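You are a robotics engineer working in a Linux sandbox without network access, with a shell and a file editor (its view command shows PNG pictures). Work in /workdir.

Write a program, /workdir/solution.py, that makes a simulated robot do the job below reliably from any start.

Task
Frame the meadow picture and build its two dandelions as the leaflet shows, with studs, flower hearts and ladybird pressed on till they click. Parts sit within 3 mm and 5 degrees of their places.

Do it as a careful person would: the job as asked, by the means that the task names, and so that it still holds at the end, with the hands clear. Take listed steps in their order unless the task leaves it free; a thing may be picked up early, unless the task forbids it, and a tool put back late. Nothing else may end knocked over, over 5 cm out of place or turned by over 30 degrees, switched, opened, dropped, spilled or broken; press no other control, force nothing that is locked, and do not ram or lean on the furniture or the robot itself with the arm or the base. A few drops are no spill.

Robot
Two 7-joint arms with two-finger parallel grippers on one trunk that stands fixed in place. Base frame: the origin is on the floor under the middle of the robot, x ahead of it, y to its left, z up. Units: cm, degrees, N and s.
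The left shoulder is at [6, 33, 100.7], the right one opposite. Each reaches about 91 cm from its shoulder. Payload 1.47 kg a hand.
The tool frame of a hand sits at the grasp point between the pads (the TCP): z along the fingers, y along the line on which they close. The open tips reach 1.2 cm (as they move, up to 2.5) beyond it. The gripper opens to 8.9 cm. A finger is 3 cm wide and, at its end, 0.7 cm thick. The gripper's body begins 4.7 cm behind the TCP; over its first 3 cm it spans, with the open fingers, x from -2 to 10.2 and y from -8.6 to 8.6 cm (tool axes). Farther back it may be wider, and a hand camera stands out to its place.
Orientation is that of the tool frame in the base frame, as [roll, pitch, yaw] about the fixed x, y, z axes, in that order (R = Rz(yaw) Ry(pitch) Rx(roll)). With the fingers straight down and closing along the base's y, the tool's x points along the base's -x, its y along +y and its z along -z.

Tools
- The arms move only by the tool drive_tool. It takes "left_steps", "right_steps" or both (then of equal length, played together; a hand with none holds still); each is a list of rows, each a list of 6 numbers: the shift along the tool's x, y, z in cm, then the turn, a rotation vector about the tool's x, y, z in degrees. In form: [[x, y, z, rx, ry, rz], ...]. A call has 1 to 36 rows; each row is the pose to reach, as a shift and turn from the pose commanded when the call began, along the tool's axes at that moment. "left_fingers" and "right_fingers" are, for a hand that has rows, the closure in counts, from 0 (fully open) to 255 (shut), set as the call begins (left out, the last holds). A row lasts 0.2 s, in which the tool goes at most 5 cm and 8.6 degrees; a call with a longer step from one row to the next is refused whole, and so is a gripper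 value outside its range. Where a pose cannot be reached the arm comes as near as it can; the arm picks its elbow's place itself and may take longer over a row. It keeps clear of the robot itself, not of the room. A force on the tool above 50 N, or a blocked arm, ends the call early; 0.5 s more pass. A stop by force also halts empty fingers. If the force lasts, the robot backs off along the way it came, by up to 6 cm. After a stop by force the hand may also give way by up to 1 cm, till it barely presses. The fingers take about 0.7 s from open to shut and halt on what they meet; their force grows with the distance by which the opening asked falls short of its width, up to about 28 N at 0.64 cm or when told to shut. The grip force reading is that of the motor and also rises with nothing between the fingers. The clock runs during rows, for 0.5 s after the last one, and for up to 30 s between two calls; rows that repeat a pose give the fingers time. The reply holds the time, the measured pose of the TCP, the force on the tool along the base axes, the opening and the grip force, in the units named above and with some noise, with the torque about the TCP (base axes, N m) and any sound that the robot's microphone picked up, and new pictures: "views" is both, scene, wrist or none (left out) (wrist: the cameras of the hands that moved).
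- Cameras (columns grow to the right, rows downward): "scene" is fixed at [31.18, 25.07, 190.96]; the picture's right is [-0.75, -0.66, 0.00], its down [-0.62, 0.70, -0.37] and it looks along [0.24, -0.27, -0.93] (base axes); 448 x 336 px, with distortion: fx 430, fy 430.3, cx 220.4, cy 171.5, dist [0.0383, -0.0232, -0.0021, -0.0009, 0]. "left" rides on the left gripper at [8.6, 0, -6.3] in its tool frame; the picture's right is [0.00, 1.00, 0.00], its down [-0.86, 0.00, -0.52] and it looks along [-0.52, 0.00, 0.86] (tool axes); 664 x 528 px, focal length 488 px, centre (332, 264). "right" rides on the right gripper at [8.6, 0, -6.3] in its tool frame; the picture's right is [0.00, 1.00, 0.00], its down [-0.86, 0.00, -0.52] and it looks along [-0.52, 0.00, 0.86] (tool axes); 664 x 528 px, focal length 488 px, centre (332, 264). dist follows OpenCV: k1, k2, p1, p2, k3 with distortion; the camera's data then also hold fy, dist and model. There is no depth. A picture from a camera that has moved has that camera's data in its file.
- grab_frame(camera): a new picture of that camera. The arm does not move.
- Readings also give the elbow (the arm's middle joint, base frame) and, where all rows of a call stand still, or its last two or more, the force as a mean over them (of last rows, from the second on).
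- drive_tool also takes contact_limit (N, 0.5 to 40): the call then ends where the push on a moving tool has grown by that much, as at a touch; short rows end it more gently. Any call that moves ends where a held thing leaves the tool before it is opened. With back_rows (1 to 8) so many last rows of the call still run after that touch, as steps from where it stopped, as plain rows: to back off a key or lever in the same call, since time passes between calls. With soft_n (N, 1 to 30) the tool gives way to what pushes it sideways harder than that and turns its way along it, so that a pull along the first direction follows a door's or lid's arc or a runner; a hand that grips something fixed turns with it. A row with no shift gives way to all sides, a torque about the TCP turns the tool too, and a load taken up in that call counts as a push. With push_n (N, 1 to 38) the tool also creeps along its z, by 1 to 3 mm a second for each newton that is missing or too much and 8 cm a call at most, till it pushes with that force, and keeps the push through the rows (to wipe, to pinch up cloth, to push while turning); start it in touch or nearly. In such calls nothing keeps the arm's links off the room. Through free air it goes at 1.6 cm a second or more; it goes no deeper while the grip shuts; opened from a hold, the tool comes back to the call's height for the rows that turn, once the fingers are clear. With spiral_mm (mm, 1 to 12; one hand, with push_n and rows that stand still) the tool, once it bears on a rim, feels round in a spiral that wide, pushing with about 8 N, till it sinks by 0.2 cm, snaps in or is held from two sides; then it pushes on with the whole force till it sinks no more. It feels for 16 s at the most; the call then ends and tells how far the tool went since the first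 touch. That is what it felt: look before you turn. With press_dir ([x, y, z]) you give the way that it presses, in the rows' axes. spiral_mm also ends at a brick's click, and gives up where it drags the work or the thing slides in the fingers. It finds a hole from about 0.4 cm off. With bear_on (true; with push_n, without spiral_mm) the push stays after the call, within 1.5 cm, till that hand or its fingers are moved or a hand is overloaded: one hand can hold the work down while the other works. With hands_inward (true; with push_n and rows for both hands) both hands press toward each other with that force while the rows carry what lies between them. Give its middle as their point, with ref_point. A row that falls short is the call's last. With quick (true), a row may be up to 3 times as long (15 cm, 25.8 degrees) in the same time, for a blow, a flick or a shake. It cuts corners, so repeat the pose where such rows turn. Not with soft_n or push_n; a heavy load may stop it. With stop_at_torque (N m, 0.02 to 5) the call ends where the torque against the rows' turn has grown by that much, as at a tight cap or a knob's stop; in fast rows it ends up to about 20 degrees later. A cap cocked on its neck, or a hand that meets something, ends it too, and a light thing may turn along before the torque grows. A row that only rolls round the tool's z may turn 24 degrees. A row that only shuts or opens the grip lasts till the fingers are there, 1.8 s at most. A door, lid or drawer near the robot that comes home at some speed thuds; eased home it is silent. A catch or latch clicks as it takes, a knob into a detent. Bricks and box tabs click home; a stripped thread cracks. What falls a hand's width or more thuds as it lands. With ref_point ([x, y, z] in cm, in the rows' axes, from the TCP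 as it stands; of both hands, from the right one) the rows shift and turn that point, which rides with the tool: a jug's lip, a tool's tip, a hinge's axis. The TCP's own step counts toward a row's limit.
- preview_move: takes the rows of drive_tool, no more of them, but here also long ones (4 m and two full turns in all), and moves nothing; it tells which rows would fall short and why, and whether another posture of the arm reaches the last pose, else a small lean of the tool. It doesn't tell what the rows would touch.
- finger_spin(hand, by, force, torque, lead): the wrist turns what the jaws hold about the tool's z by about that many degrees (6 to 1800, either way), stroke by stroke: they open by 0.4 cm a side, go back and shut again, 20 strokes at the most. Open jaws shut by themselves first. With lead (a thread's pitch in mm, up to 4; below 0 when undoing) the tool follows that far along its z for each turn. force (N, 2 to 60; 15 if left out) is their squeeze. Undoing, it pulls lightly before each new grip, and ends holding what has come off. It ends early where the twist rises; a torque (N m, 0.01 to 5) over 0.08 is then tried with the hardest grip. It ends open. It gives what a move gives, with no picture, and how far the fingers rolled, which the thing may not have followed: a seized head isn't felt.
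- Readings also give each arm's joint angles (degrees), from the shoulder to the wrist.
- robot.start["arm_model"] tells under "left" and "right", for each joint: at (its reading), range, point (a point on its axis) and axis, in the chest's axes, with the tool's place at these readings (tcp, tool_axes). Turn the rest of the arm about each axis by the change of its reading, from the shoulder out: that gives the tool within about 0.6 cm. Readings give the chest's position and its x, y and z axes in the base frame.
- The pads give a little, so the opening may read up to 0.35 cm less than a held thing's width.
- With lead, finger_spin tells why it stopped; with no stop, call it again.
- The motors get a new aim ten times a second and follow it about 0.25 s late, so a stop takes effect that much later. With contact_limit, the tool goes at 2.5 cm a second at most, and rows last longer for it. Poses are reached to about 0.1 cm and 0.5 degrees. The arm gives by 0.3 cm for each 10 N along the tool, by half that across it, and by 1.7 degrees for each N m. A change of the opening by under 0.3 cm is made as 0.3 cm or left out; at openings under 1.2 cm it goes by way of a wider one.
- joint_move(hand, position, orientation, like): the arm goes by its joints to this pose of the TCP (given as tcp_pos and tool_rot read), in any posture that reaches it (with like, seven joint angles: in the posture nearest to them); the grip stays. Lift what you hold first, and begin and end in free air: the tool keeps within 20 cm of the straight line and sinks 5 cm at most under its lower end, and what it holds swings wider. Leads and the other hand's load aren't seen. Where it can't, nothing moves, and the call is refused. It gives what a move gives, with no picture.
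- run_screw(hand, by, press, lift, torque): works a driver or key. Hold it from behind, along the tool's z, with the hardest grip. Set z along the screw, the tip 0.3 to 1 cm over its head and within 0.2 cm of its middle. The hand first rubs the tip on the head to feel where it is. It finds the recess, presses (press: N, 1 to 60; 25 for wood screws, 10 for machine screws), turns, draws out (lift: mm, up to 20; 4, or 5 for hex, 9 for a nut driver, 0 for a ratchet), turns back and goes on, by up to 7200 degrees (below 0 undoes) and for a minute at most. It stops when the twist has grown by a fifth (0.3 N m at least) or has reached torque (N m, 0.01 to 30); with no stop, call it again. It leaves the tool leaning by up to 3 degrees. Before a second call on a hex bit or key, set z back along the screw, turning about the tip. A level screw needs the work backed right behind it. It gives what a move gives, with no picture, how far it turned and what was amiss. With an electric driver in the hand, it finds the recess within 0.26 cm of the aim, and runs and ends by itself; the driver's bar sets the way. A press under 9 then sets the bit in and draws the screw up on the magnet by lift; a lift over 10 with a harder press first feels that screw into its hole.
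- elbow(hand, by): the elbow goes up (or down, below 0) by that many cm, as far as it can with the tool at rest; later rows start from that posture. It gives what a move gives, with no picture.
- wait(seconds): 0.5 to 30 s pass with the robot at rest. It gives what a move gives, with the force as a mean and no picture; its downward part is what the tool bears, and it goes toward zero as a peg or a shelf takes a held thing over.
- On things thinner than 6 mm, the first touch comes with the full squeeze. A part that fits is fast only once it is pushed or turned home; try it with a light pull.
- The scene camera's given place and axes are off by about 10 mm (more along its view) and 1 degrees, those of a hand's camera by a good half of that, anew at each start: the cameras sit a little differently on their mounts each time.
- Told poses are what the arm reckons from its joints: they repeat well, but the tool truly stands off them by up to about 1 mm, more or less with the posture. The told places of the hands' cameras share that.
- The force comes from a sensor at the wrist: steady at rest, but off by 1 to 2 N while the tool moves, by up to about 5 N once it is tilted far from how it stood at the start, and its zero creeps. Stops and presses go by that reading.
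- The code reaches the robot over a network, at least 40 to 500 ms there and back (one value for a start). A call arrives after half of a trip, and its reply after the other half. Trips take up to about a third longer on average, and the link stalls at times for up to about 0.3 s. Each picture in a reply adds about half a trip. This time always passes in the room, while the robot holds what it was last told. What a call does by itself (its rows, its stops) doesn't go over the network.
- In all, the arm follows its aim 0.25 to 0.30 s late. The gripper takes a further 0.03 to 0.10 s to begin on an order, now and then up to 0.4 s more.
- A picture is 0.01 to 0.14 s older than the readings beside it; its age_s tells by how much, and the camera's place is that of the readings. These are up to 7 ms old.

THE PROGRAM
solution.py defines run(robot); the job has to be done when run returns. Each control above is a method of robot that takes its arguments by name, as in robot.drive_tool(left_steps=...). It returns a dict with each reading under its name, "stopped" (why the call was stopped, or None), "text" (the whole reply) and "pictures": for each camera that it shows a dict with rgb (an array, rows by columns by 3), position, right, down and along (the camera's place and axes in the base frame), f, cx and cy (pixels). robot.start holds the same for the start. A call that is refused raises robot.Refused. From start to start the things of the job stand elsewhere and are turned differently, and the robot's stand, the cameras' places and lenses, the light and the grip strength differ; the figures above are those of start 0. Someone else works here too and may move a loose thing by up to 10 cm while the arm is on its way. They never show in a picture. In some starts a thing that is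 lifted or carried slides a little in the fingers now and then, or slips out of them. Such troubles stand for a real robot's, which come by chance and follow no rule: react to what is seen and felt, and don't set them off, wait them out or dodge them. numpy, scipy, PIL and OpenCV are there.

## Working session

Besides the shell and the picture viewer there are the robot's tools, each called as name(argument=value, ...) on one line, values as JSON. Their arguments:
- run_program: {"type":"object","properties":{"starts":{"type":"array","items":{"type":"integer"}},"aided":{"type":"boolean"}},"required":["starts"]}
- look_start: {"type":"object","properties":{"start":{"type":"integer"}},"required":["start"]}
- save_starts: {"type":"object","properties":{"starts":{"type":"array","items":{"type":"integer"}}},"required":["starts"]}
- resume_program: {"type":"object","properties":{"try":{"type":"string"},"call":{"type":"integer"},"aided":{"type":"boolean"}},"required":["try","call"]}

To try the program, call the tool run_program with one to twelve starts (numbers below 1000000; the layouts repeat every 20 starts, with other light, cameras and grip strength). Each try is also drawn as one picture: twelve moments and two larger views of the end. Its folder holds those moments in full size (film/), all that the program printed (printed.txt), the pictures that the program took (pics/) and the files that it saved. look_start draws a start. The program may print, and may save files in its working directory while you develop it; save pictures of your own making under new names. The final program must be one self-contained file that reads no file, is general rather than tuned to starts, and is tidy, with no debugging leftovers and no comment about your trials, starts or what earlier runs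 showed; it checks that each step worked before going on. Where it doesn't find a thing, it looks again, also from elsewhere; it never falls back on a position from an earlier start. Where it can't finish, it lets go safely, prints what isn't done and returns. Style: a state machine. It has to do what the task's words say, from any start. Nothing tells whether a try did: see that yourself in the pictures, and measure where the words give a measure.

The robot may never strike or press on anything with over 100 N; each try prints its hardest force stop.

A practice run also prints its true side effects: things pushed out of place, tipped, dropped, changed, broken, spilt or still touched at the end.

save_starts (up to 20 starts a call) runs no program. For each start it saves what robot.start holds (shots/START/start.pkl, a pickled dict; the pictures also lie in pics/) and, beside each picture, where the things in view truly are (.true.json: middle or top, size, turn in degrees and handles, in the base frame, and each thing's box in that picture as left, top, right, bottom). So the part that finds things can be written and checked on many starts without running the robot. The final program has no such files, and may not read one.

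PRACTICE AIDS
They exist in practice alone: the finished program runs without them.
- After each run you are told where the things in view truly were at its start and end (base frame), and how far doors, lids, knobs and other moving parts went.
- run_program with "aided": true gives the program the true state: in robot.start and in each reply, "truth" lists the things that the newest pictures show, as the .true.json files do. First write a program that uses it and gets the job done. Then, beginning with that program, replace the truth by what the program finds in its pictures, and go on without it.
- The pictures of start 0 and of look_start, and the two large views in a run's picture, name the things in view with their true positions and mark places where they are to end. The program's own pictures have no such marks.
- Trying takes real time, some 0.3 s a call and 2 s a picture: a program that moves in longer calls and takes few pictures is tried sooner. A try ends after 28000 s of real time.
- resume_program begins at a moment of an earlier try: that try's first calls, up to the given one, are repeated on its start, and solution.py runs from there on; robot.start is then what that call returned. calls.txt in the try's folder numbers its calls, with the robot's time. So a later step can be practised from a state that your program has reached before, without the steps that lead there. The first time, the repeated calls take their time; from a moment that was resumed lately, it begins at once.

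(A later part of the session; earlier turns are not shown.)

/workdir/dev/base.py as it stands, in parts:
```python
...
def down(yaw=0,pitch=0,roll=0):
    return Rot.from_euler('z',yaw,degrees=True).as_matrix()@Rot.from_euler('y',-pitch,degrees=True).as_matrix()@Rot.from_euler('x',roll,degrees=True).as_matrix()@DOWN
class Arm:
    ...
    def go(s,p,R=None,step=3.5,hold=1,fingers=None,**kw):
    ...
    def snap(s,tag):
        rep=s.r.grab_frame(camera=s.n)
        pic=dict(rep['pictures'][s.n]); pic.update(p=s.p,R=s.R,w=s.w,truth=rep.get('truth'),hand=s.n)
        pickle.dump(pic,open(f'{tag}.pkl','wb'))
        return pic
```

run_program(starts=[0], aided=true)

```text
start 0: the program ran to its end; ended at 45 s after 32 calls; force stops 0; side effects: none; picture: runs/002_start0/film.png
truly, at the start (base frame, cm): long frame rail middle [46.1, 1.5, 74.9], turned -90.0 degrees; short frame rail middle [78.2, -31.9, 74.9], turned 98.0 degrees; long frame rail middle [52.2, -1.7, 74.9], turned -95.0 degrees; short frame rail middle [59.9, -36.0, 74.9], turned 91.0 degrees; calyx middle [58.3, 29.6, 74.4], turned -48.0 degrees; wide petal ring middle [52.0, 21.1, 74.4], turned -24.0 degrees; small petal ring middle [69.1, 24.2, 74.4], turned 82.0 degrees; calyx middle [76.1, 34.0, 74.4], turned 49.0 degrees; wide petal ring middle [61.0, 20.1, 74.4], turned -55.0 degrees; small petal ring middle [81.2, 26.6, 74.4], turned -8.0 degrees; corner stud middle [65.0, -24.3, 74.7], turned -154.0 degrees; corner stud middle [45.5, -31.3, 74.7], turned -47.0 degrees; corner stud middle [45.7, -22.6, 74.7], turned -114.0 degrees; corner stud middle [67.2, -33.1, 74.7], turned 20.0 degrees; flower heart middle [66.8, 39.1, 74.7], turned -75.0 degrees; flower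 heart middle [45.6, 20.0, 74.7], turned 61.0 degrees
truly, at the end (base frame, cm): long frame rail middle [46.1, 1.5, 74.9], turned -90.0 degrees; short frame rail middle [78.2, -31.9, 74.9], turned 98.0 degrees; long frame rail middle [52.2, -1.7, 74.9], turned -95.0 degrees; short frame rail middle [59.9, -36.0, 74.9], turned 91.0 degrees; calyx middle [58.3, 29.6, 74.4], turned -48.0 degrees; wide petal ring middle [51.4, 29.4, 74.4], turned -18.0 degrees; small petal ring middle [69.1, 24.2, 74.4], turned 82.0 degrees; calyx middle [76.1, 34.0, 74.4], turned 49.0 degrees; wide petal ring middle [61.0, 20.1, 74.4], turned -55.0 degrees; small petal ring middle [81.2, 26.6, 74.4], turned -8.0 degrees; corner stud middle [65.0, -24.3, 74.7], turned -154.0 degrees; corner stud middle [45.5, -31.3, 74.7], turned -47.0 degrees; corner stud middle [45.7, -22.6, 74.7], turned -114.0 degrees; flower heart middle [66.8, 39.1, 74.7], turned -75.0 degrees; ladybird button middle [73.1, -16.8, 74.8], turned -3.0 degrees; zebra stripe middle [68.7, 49.8, 74.9], turned -108.0 degrees
t_top_z": [74.0, 75.8]}, {"name": "calyx", "centre": [58.3, 29.6, 74.4], "size": [5.5, 5.5, 0.9], "yaw": -48.0, "tilt": 0, "foot_top_z": [74.0, 74.9]}, {"name": "wide petal ring", "centre": [52.0, 21.1, 74.4], "size": [4.7, 4.7, 0.9], "yaw": -24.0, "tilt": 0, "foot_top_z": [74.0, 74.9]}, {"name": "small petal ring", "centre": [69.1, 24.2, 74.4], "size": [3.3, 3.3, 0.9], "yaw": 82.0, "tilt": 0, "foot_top_z": [74.0, 74.9]}, {"name": "calyx", "centre": [76.1, 34.0, 74.4], "size": [5.5, 5.5, 0.9], "yaw": 49.0, "tilt": 0, "foot_top_z": [74.0, 74.9]}, {"name": "wide petal ring", "centre": [61.0, 20.1, 74.4], "size": [4.7, 4.7, 0.9], "yaw": -55.0, "tilt": 0, "foot_top_z": [74.0, 74.9]}, {"name": "small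 petal ring", "centre": [81.2, 26.6, 74.4], "size": [3.3, 3.3, 0.9], "yaw": -8.0, "tilt": 0, "foot_top_z": [74.0, 74.9]}, {"name": "corner stud", "centre": [65.0, -24.3, 74.7], "size": [1.9, 1.9, 1.4], "yaw": -154.0, "tilt": 0, "foot_top_z": [74.0, 75.4]}, {"name": "corner stud", "centre": [45.5, -31.3, 74.7], "size": [1.9, 1.9, 1.4], "yaw": -47.0, "tilt": 0, "foot_top_z": [74.0, 75.4]}, {"name": "corner stud", "centre": [45.7, -22.6, 74.7], "size": [1.9, 1.9, 1.4], "yaw": -114.0, "tilt": 0, "foot_top_z": [74.0, 75.4]}, {"name": "corner stud", "centre": [67.2, -33.1, 74.7], "size": [1.9, 1.9, 1.4], "yaw": 20.0, "tilt": 0, "foot_top_z": [74.0, 75.4]}, {"name": "flower heart", "centre": [66.8, 39.1, 74.7], "size": [2.0, 2.0, 1.5], "yaw": -75.0, "tilt": 0, "foot_top_z": [74.0, 75.5]}, {"name": "flower heart", "centre": [45.6, 20.0, 74.7], "size": [2.0, 2.0, 1.5], "yaw": 61.0, "tilt": 0, "foot_top_z": [74.0, 75.5]}]
t: 2.3
left_tcp_pos: [34.31, 61.41, 108.97]
left_tool_rot: [179.9, 0.1, -179.9]
left_ft_force: [-0.1, -0.1, -0.3]
left_wrist_torque: [0.02, -0.02, 0.0]
left_width: 8.88
left_grasp_force: 0.0
left_joint angles: [-37.2, -15.2, -6.8, 112.5, -1.8, 82.4, 136.6]
left_elbow: [3.5, 31.9, 130.29]
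right_tcp_pos: [55.0, -1.99, 105.02]
right_tool_rot: [-179.8, 24.9, 179.9]
right_ft_force: [-0.5, -0.5, 0.2]
right_wrist_torque: [0.06, -0.07, 0.04]
right_width: 8.88
right_grasp_force: 0.1
right_joint angles: [35.2, 4.6, 2.0, 105.2, -19.4, 51.7, -133.2]
right_elbow: [12.1, -28.51, 129.51]
right joints allow a turn about the tool's z of: [310.0, -40.0]
chest position: [-0.02, 0.01, 100.69]
chest axes: [[1.0, 0.0001, 0.0], [-0.0001, 1.0, 0.0], [0.0, 0.0, 1.0]]
taken dict_keys(['stopped', 'text', 'taken', 'truth', 'pictures'])
60 6.8
120 4.68
160 3.28
200 1.88
230 0.8
255 0.0
```

```bash
cd /workdir && ls -R runs/002_start0 | head -70; cat runs/002_start0/calls.txt | cut -c1-200 | head -20; python3 -c "
import pickle,cv2,numpy as np
def im(t): return pickle.load(open(f'runs/002_start0/{t}.pkl','rb'))['rgb'][::-1,::-1,::-1]
cv2.imwrite('v/a.png',cv2.resize(np.vstack([np.hstack([im('a'),im('b')]),np.hstack([im('c'),im('d')])]),None,fx=1.5,fy=1.5,interpolation=cv2.INTER_CUBIC))
def im(t): return pickle.load(open(f'runs/002_start0/{t}.pkl','rb'))['rgb'][:,:,::-1]
cv2.imwrite('v/b.png',np.vstack([np.hstack([im('e'),im('f'),im('g')]),np.hstack([im('h'),im('i'),im('j')]),np.hstack([im('k'),im('l'),im('l')*0])]))
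"
```

```text
runs/002_start0:
a.pkl
b.pkl
c.pkl
calls.txt
d.pkl
e.pkl
f.pkl
film
film.png
g.pkl
h.pkl
i.pkl
j.pkl
k.pkl
l.pkl
pics
printed.txt
solution.py

runs/002_start0/film:
00_0s.png
01_5s.png
02_5s.png
03_11s.png
04_18s.png
05_25s.png
06_25s.png
07_31s.png
08_36s.png
09_42s.png
10_42s.png
11_45s.png

runs/002_start0/pics:
000_left.json
000_left.png
000_right.json
000_right.png
000_scene.json
000_scene.png
002_right.json
002_right.png
005_right.json
005_right.png
007_right.json
007_right.png
010_right.json
010_right.png
012_right.json
012_right.png
014_right.json
014_right.png
017_right.json
017_right.png
019_right.json
019_right.png
021_right.json
021_right.png
024_right.json
024_right.png
033_right.json
033_right.png
037_left.json
037_left.png
039_left.json
039_left.png
1 2.3 s drive_tool
2 2.5 s grab_frame
3 5.2 s drive_tool
4 5.4 s grab_frame
5 8.3 s drive_tool
6 8.5 s grab_frame
7 11.4 s drive_tool
8 11.6 s grab_frame
9 13.6 s drive_tool
10 13.8 s grab_frame
11 15.4 s drive_tool
12 15.7 s grab_frame
13 17.8 s drive_tool
14 18.0 s grab_frame
15 20.1 s drive_tool
16 20.3 s grab_frame
17 22.5 s drive_tool
18 22.8 s grab_frame
19 24.8 s drive_tool
20 25.0 s grab_frame
```

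View /workdir/v/a.png

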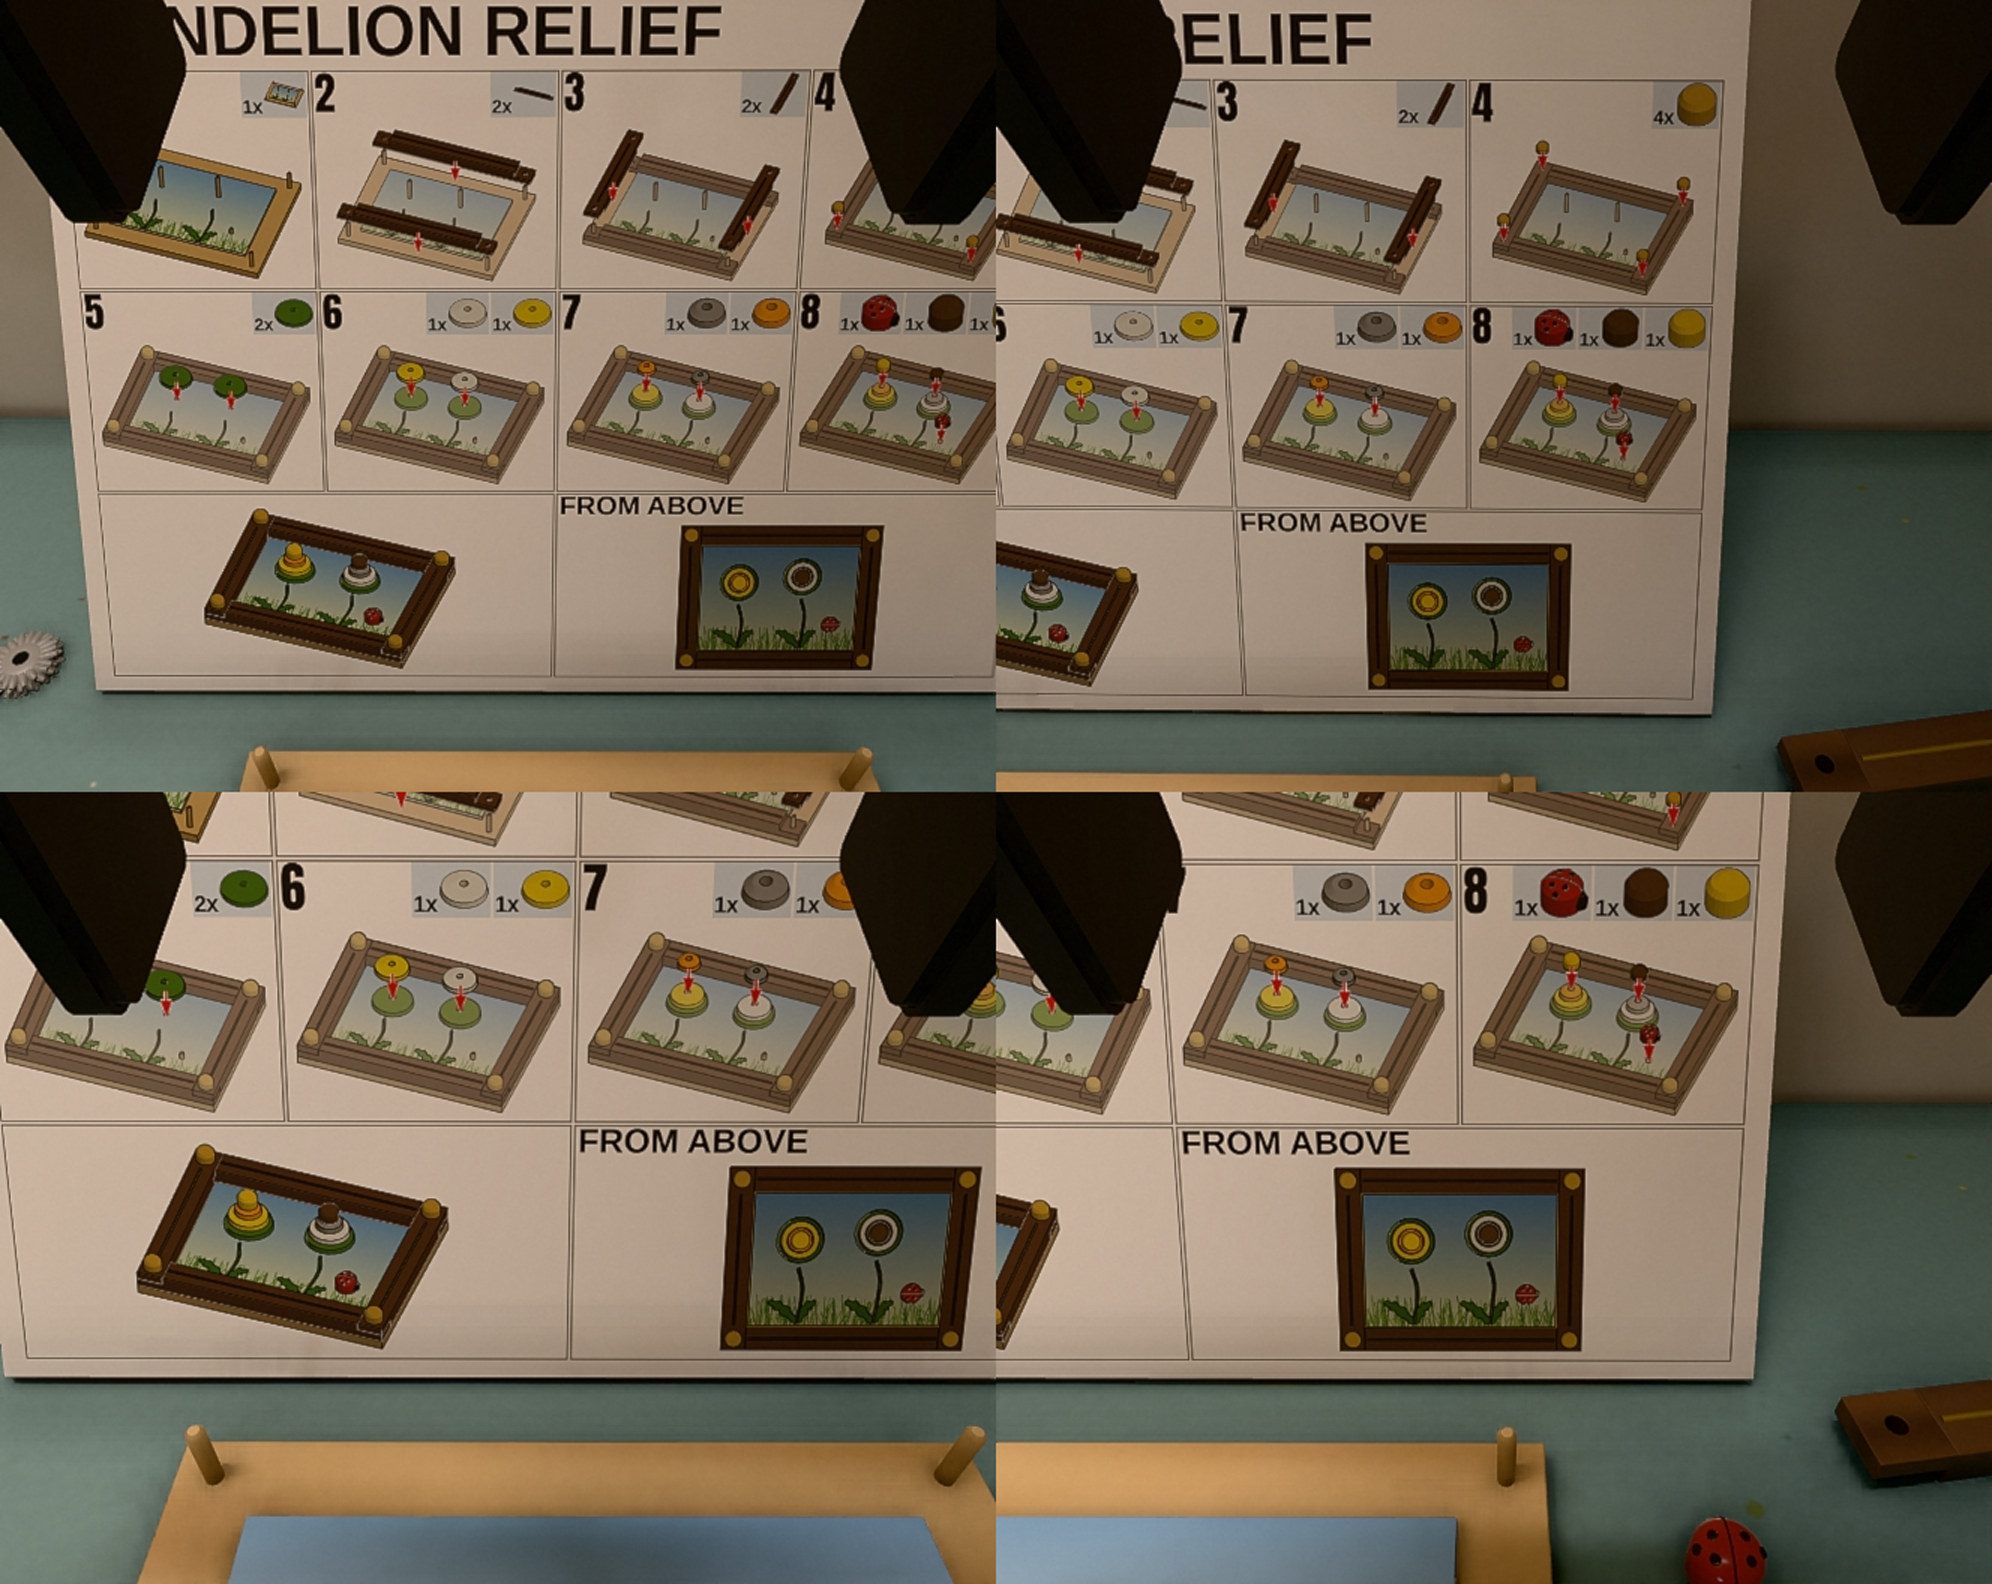

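View /workdir/v/b.png

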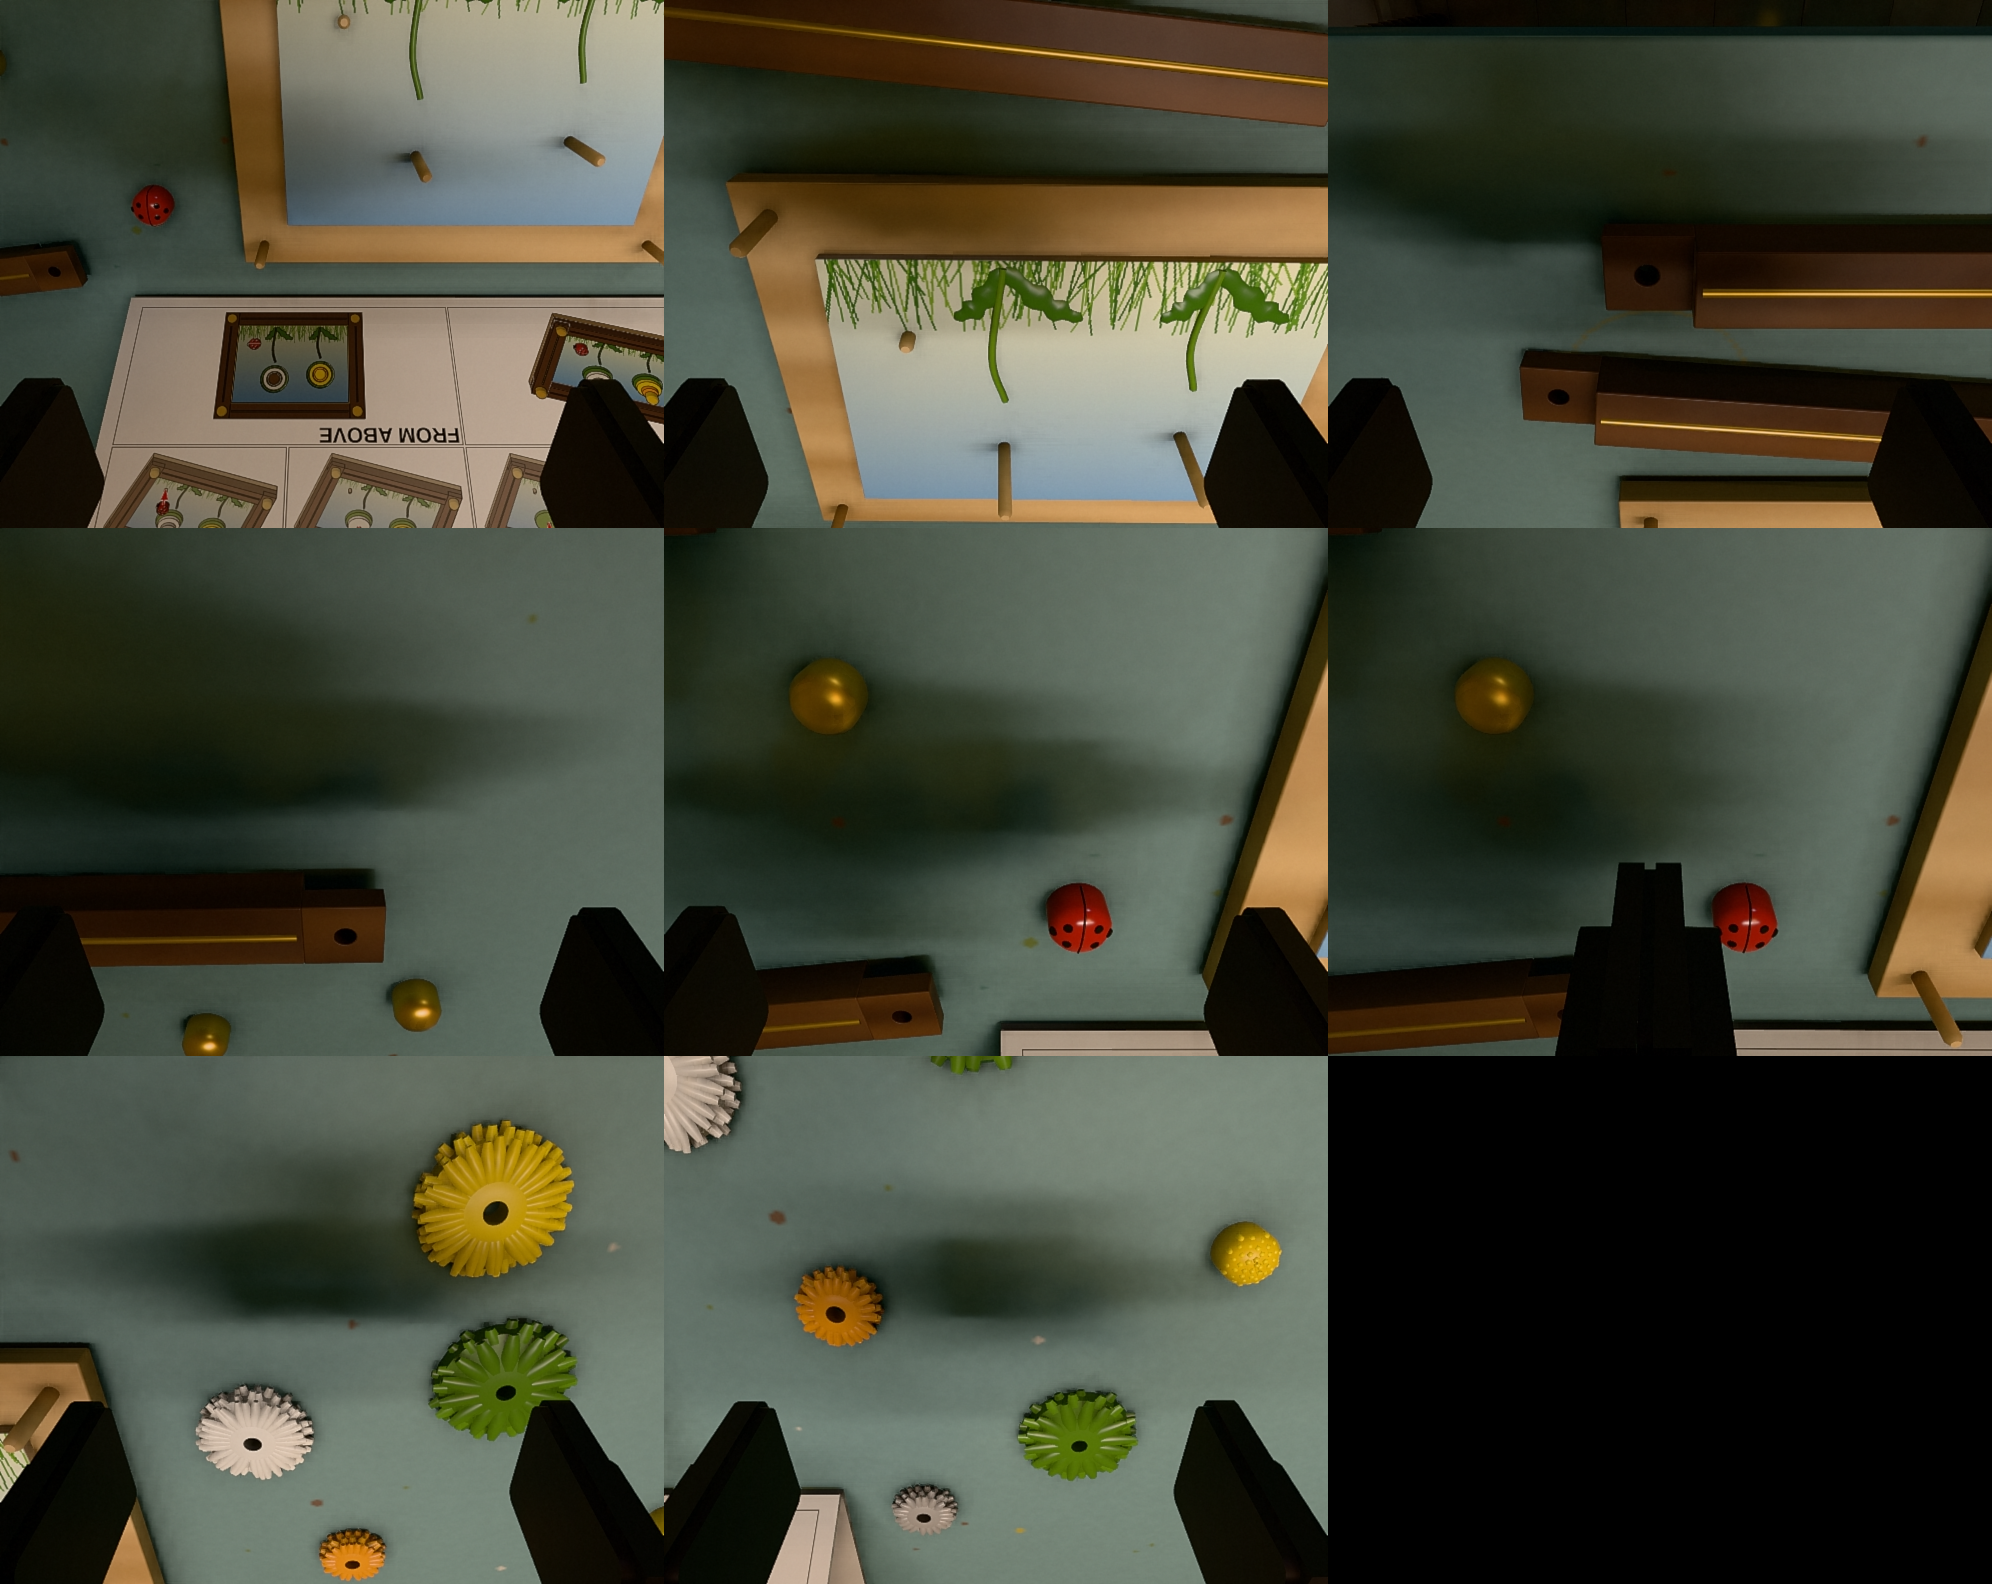

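```bash
cd /workdir && python3 -c "
import pickle,cv2,numpy as np
seen=set()
for t in 'abcdefghijkl':
    p=pickle.load(open(f'runs/002_start0/{t}.pkl','rb'))
    tr=p['truth']
    tr=tr['things'] if isinstance(tr,dict) else tr
    for th in tr:
        k=(th['name'],tuple(th['centre']))
        if k not in seen: seen.add(k); print(t,th)
def im(t): return pickle.load(open(f'runs/002_start0/{t}.pkl','rb'))['rgb'][::-1,::-1,::-1]
a=cv2.resize(im('d')[240:385,215:405],None,fx=5,fy=5,interpolation=cv2.INTER_CUBIC)
b=cv2.resize(im('c')[230:375,100:290],None,fx=5,fy=5,interpolation=cv2.INTER_CUBIC)
cv2.imwrite('v/a.png',np.clip(np.hstack([a,b])*1.8,0,255).astype(np.uint8))
"
```

```text
a {'name': 'long frame rail', 'centre': [46.1, 1.5, 74.9], 'size': [26.0, 2.6, 1.8], 'yaw': -90.0, 'tilt': 0, 'foot_top_z': [74.0, 75.8]}
a {'name': 'short frame rail', 'centre': [78.2, -31.9, 74.9], 'size': [20.0, 2.6, 1.8], 'yaw': 98.0, 'tilt': 0, 'foot_top_z': [74.0, 75.8]}
a {'name': 'long frame rail', 'centre': [52.2, -1.7, 74.9], 'size': [26.0, 2.6, 1.8], 'yaw': -95.0, 'tilt': 0, 'foot_top_z': [74.0, 75.8]}
a {'name': 'short frame rail', 'centre': [59.9, -36.0, 74.9], 'size': [20.0, 2.6, 1.8], 'yaw': 91.0, 'tilt': 0, 'foot_top_z': [74.0, 75.8]}
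a {'name': 'calyx', 'centre': [58.3, 29.6, 74.4], 'size': [5.5, 5.5, 0.9], 'yaw': -48.0, 'tilt': 0, 'foot_top_z': [74.0, 74.9]}
a {'name': 'wide petal ring', 'centre': [52.0, 21.1, 74.4], 'size': [4.7, 4.7, 0.9], 'yaw': -24.0, 'tilt': 0, 'foot_top_z': [74.0, 74.9]}
a {'name': 'small petal ring', 'centre': [69.1, 24.2, 74.4], 'size': [3.3, 3.3, 0.9], 'yaw': 82.0, 'tilt': 0, 'foot_top_z': [74.0, 74.9]}
a {'name': 'calyx', 'centre': [76.1, 34.0, 74.4], 'size': [5.5, 5.5, 0.9], 'yaw': 49.0, 'tilt': 0, 'foot_top_z': [74.0, 74.9]}
a {'name': 'wide petal ring', 'centre': [61.0, 20.1, 74.4], 'size': [4.7, 4.7, 0.9], 'yaw': -55.0, 'tilt': 0, 'foot_top_z': [74.0, 74.9]}
a {'name': 'small petal ring', 'centre': [81.2, 26.6, 74.4], 'size': [3.3, 3.3, 0.9], 'yaw': -8.0, 'tilt': 0, 'foot_top_z': [74.0, 74.9]}
a {'name': 'corner stud', 'centre': [65.0, -24.3, 74.7], 'size': [1.9, 1.9, 1.4], 'yaw': -154.0, 'tilt': 0, 'foot_top_z': [74.0, 75.4]}
a {'name': 'corner stud', 'centre': [45.5, -31.3, 74.7], 'size': [1.9, 1.9, 1.4], 'yaw': -47.0, 'tilt': 0, 'foot_top_z': [74.0, 75.4]}
a {'name': 'corner stud', 'centre': [45.7, -22.6, 74.7], 'size': [1.9, 1.9, 1.4], 'yaw': -114.0, 'tilt': 0, 'foot_top_z': [74.0, 75.4]}
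a {'name': 'corner stud', 'centre': [67.2, -33.1, 74.7], 'size': [1.9, 1.9, 1.4], 'yaw': 20.0, 'tilt': 0, 'foot_top_z': [74.0, 75.4]}
a {'name': 'flower heart', 'centre': [66.8, 39.1, 74.7], 'size': [2.0, 2.0, 1.5], 'yaw': -75.0, 'tilt': 0, 'foot_top_z': [74.0, 75.5]}
a {'name': 'flower heart', 'centre': [45.6, 20.0, 74.7], 'size': [2.0, 2.0, 1.5], 'yaw': 61.0, 'tilt': 0, 'foot_top_z': [74.0, 75.5]}
k {'name': 'wide petal ring', 'centre': [51.4, 29.4, 74.4], 'size': [4.7, 4.7, 0.9], 'yaw': -18.0, 'tilt': 0, 'foot_top_z': [74.0, 74.9]}
```

View /workdir/v/a.png

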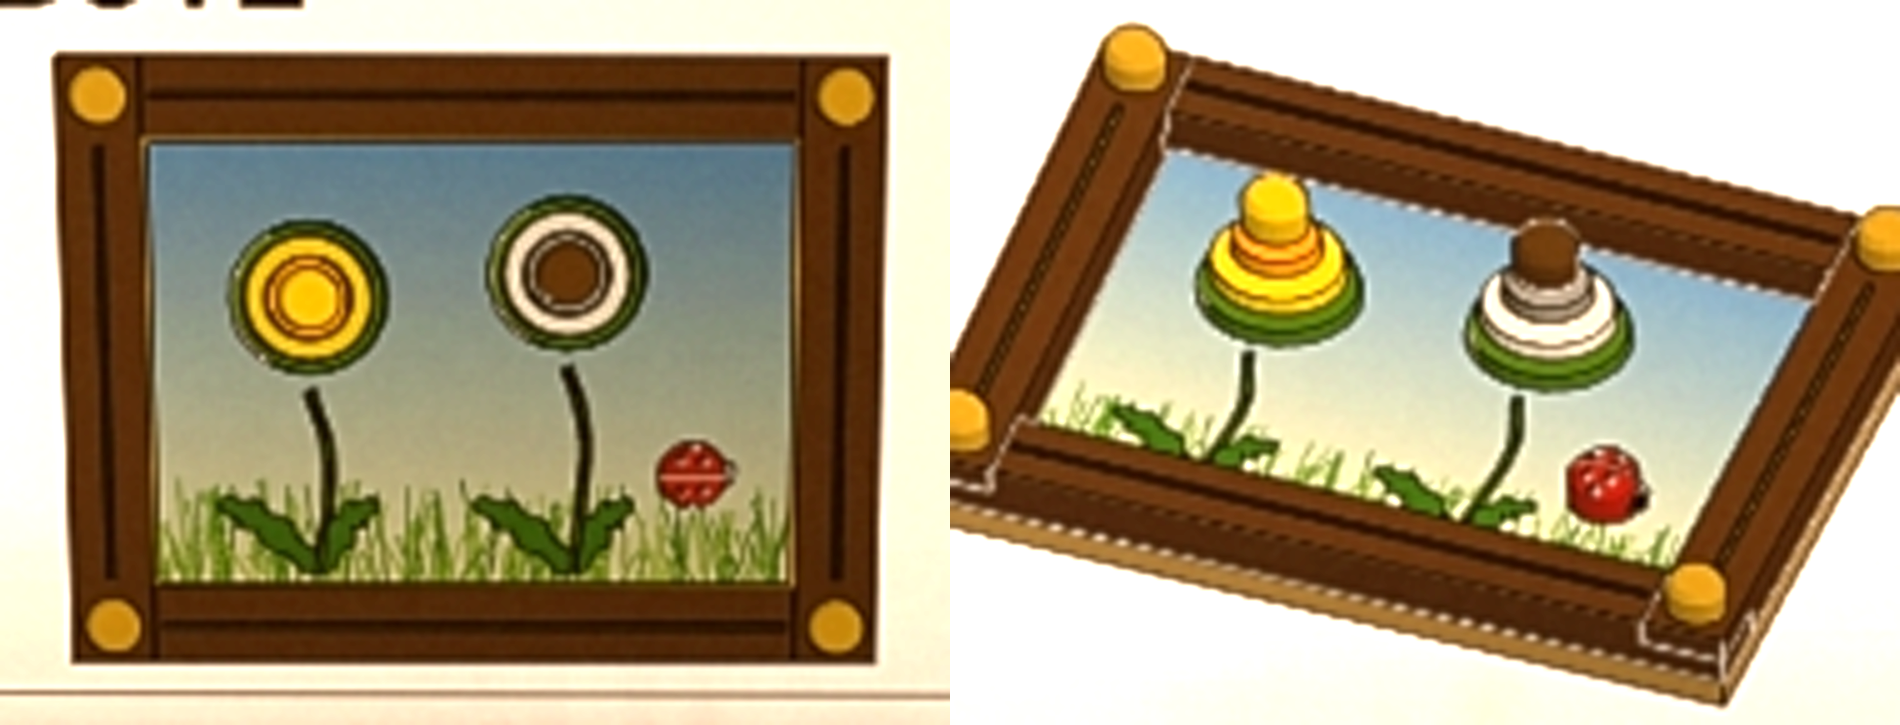

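View /workdir/runs/002_start0/film.png

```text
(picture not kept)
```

```bash
cd /workdir && cat > dev/b1.py <<'EOF'
import pickle,cv2,numpy as np
def ortho(p,z,x0=30,x1=100,y0=-60,y1=55,s=6):
    X,Y=np.meshgrid(np.arange(x1,x0,-1/s),np.arange(y1,y0,-1/s),indexing='ij')
    d=np.stack([X,Y,X*0+z],-1)-p['position']
    w=d@p['along']; u=d@p['right']/w*p['f']+p['cx']; v=d@p['down']/w*p['f']+p['cy']
    im=cv2.remap(p['rgb'],u.astype('f4'),v.astype('f4'),cv2.INTER_LINEAR)
    return im,X,Y
outs=[]
for i in range(20):
    s=pickle.load(open(f'shots/{i}/start.pkl','rb'))
    a,X,Y=ortho(s['pictures']['right'],75); b,_,_=ortho(s['pictures']['left'],75)
    im=np.where((a.max(2)>b.max(2))[...,None],a,b)
    im=np.ascontiguousarray(im[...,::-1])
    for sy in (33,-33):
        for r,c in ((71.4,(0,255,0)),(82.3,(0,0,255))):
            cv2.circle(im,(int((55-sy)*6),int((100-6)*6)),int(r*6),c,1)
    for x in range(40,100,10): cv2.line(im,(0,(100-x)*6),(20,(100-x)*6),(255,255,255)); cv2.putText(im,str(x),(22,(100-x)*6+4),0,.5,(255,255,255))
    cv2.putText(im,str(i),(630,40),0,1.2,(0,255,255),2)
    outs.append(cv2.resize(im,None,fx=.72,fy=.72,interpolation=cv2.INTER_AREA))
cv2.imwrite('v/a.png',np.vstack([np.hstack(outs[k*4:k*4+4]) for k in range(5)]))
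EOF
python3 dev/b1.py
```

```text
(no output)
```

View /workdir/v/a.png

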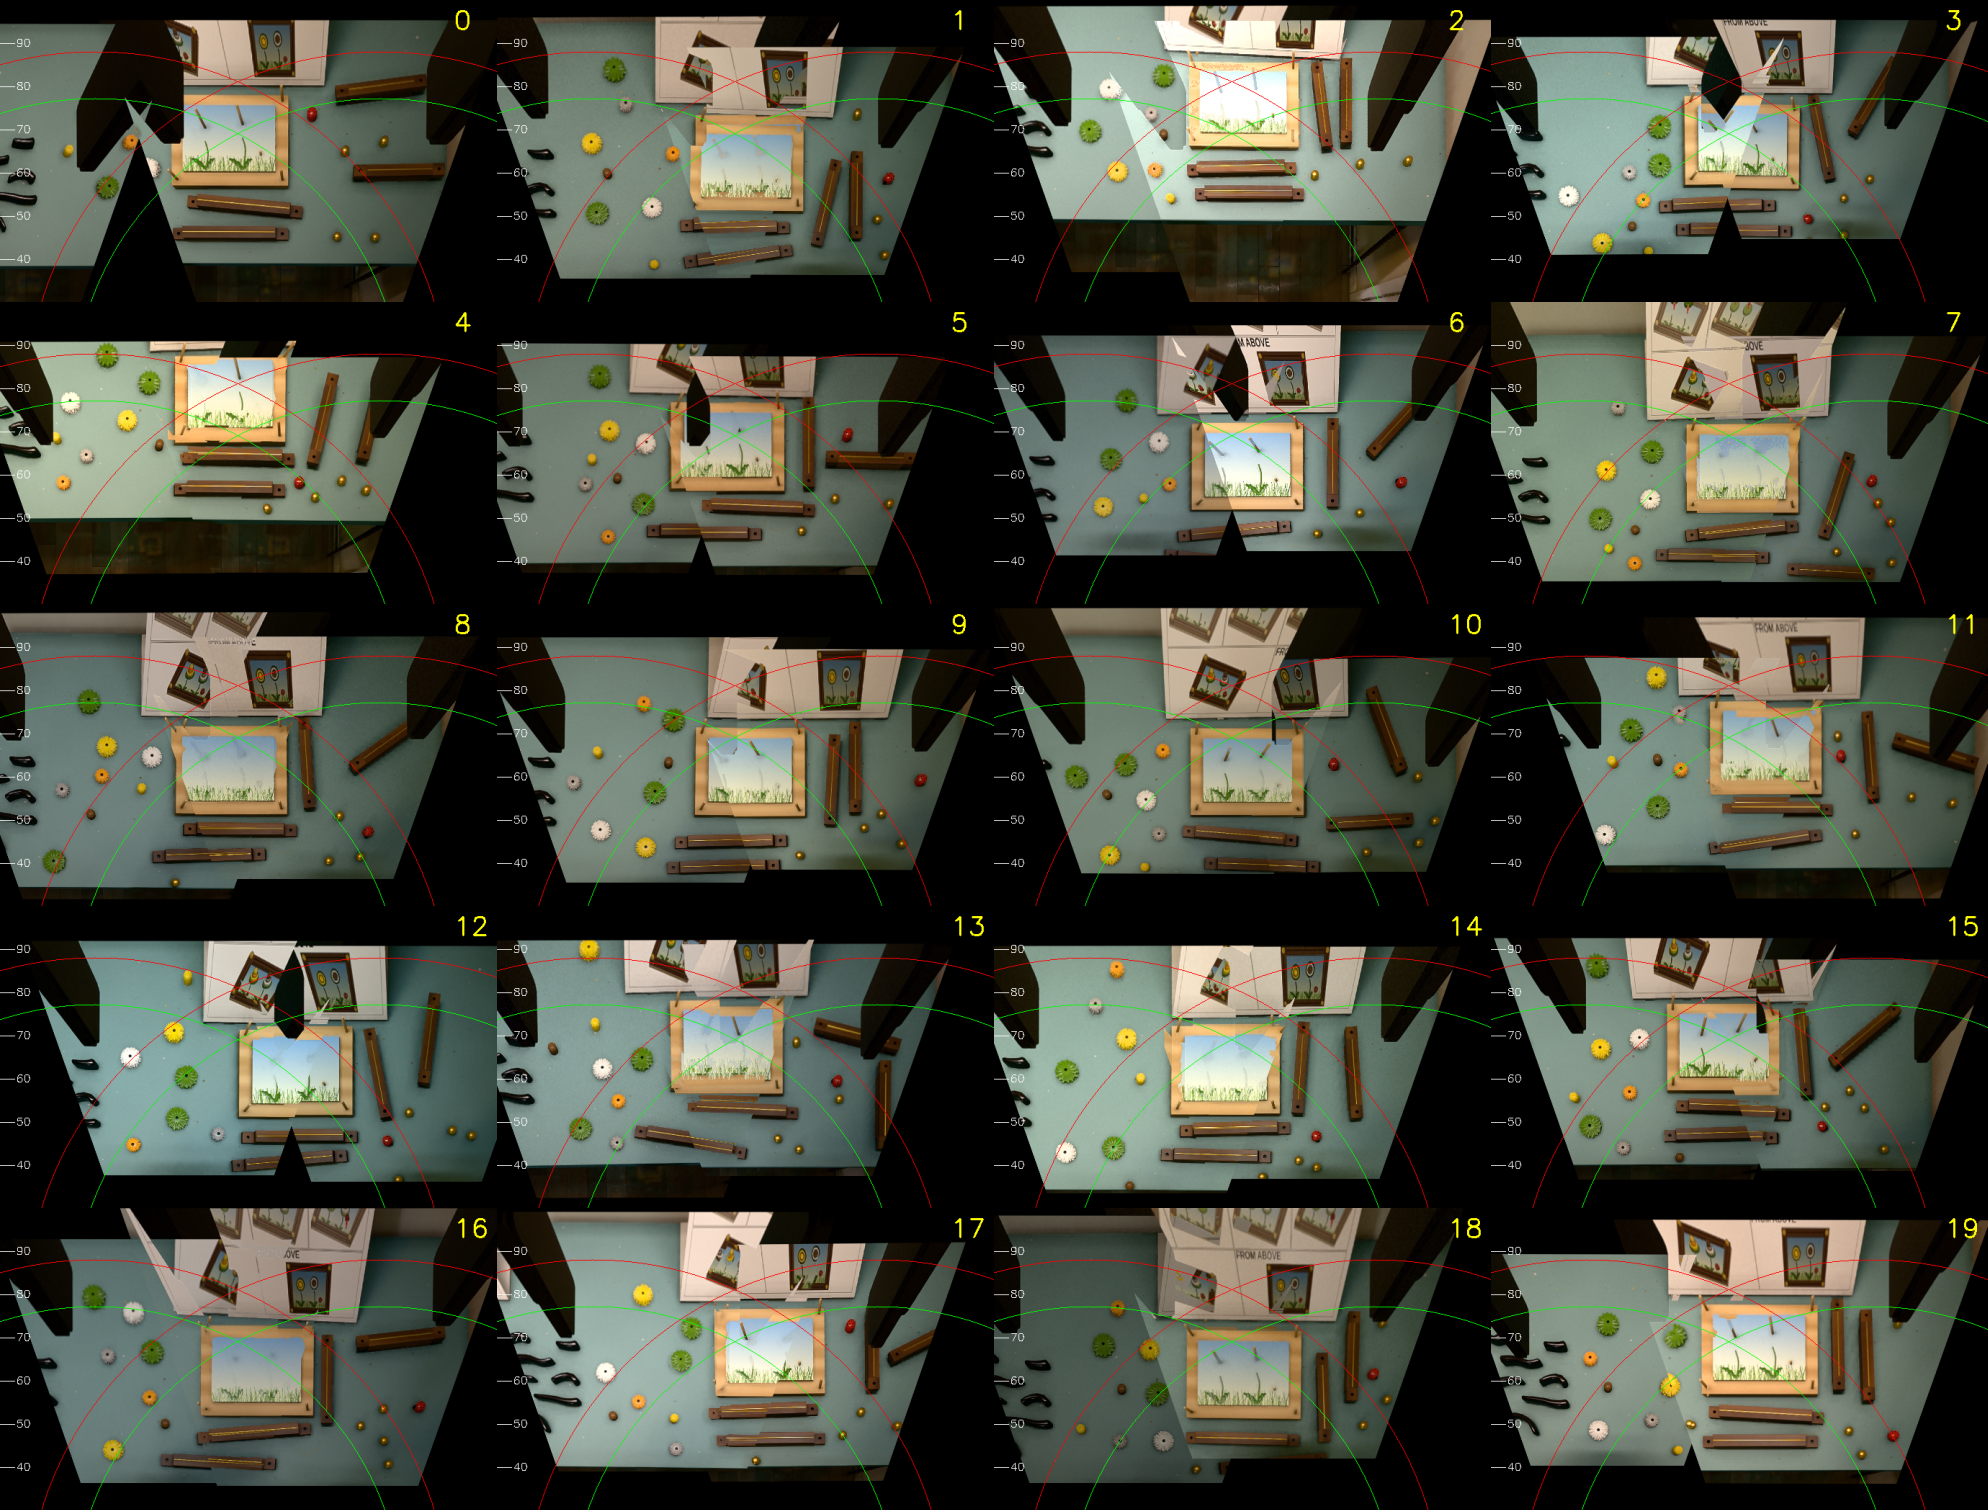

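```bash
cd /workdir && cat dev/base.py > solution.py; cat >> solution.py <<'EOF'
def prev(A,p,R):
    d=A.R.T@(np.array(p,float)-A.p); rv=Rot.from_matrix(A.R.T@R).as_rotvec(degrees=True)
    rep=A.r.preview_move(**{A.n+'_steps':[list(map(float,np.r_[d,rv]))]})
    print('PREV',p,rep['text'], {k:v for k,v in rep.items() if k not in('text','truth')})
def run(robot):
    R=Arm(robot,'right'); L=Arm(robot,'left')
    R.go([60,-20,90],down(0,0),fingers=255)
    for x in (76,77,78,80): prev(R,[x,-33,77],down(0,0))
    for x,t in ((84,20),(86,20),(88,30),(90,30),(91,40)): prev(R,[x,-33,77],down(0,t))
    prev(R,[70,-8,77],down(-90,0)); prev(R,[70,-8,77],down(-180,0))
    R.go([62,-18.5,80],down(0,0))
    R.go([62,-18.5,75.5],contact_limit=3,step=.3); print(R.rep['text'])
    z=R.p[2]
    R.go([62,-18.5,z+.3],step=.3); print(R.p,R.F)
    R.snap('a')
    R.go([62,-13,z+.3],step=.2,contact_limit=6); print(R.rep['text'])
    R.go([62,-18.5,z+.3],step=1); R.snap('b')
    R.go([62,-18.5,90],fingers=0)
    k=0
    for p,Rr in [([58,-2,100],down(0,0)),([62,-2,100],down(0,-12)),([66,-8,98],down(-45,0)),([66,-8,98],down(-90,0)),([66,-8,100],down(-135,0)),([64,-8,103],down(-180,0)),([66,-12,92],down(-90,0)),([66,2,92],down(-90,0)),([60,4,90],down(-45,0)),([58,-2,92],down(0,0)),([60,-8,90],down(30,0)),([56,-10,82],down(0,0)),([56,5,82],down(0,0)),([66,-8,84],down(0,0)),([66,2,84],down(0,0))]:
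        R.go(p,Rr); R.snap(f'c{k}'); k+=1; print(p,R.p,R.rep['right_joint angles'])
EOF
```

```text
(no output)
```

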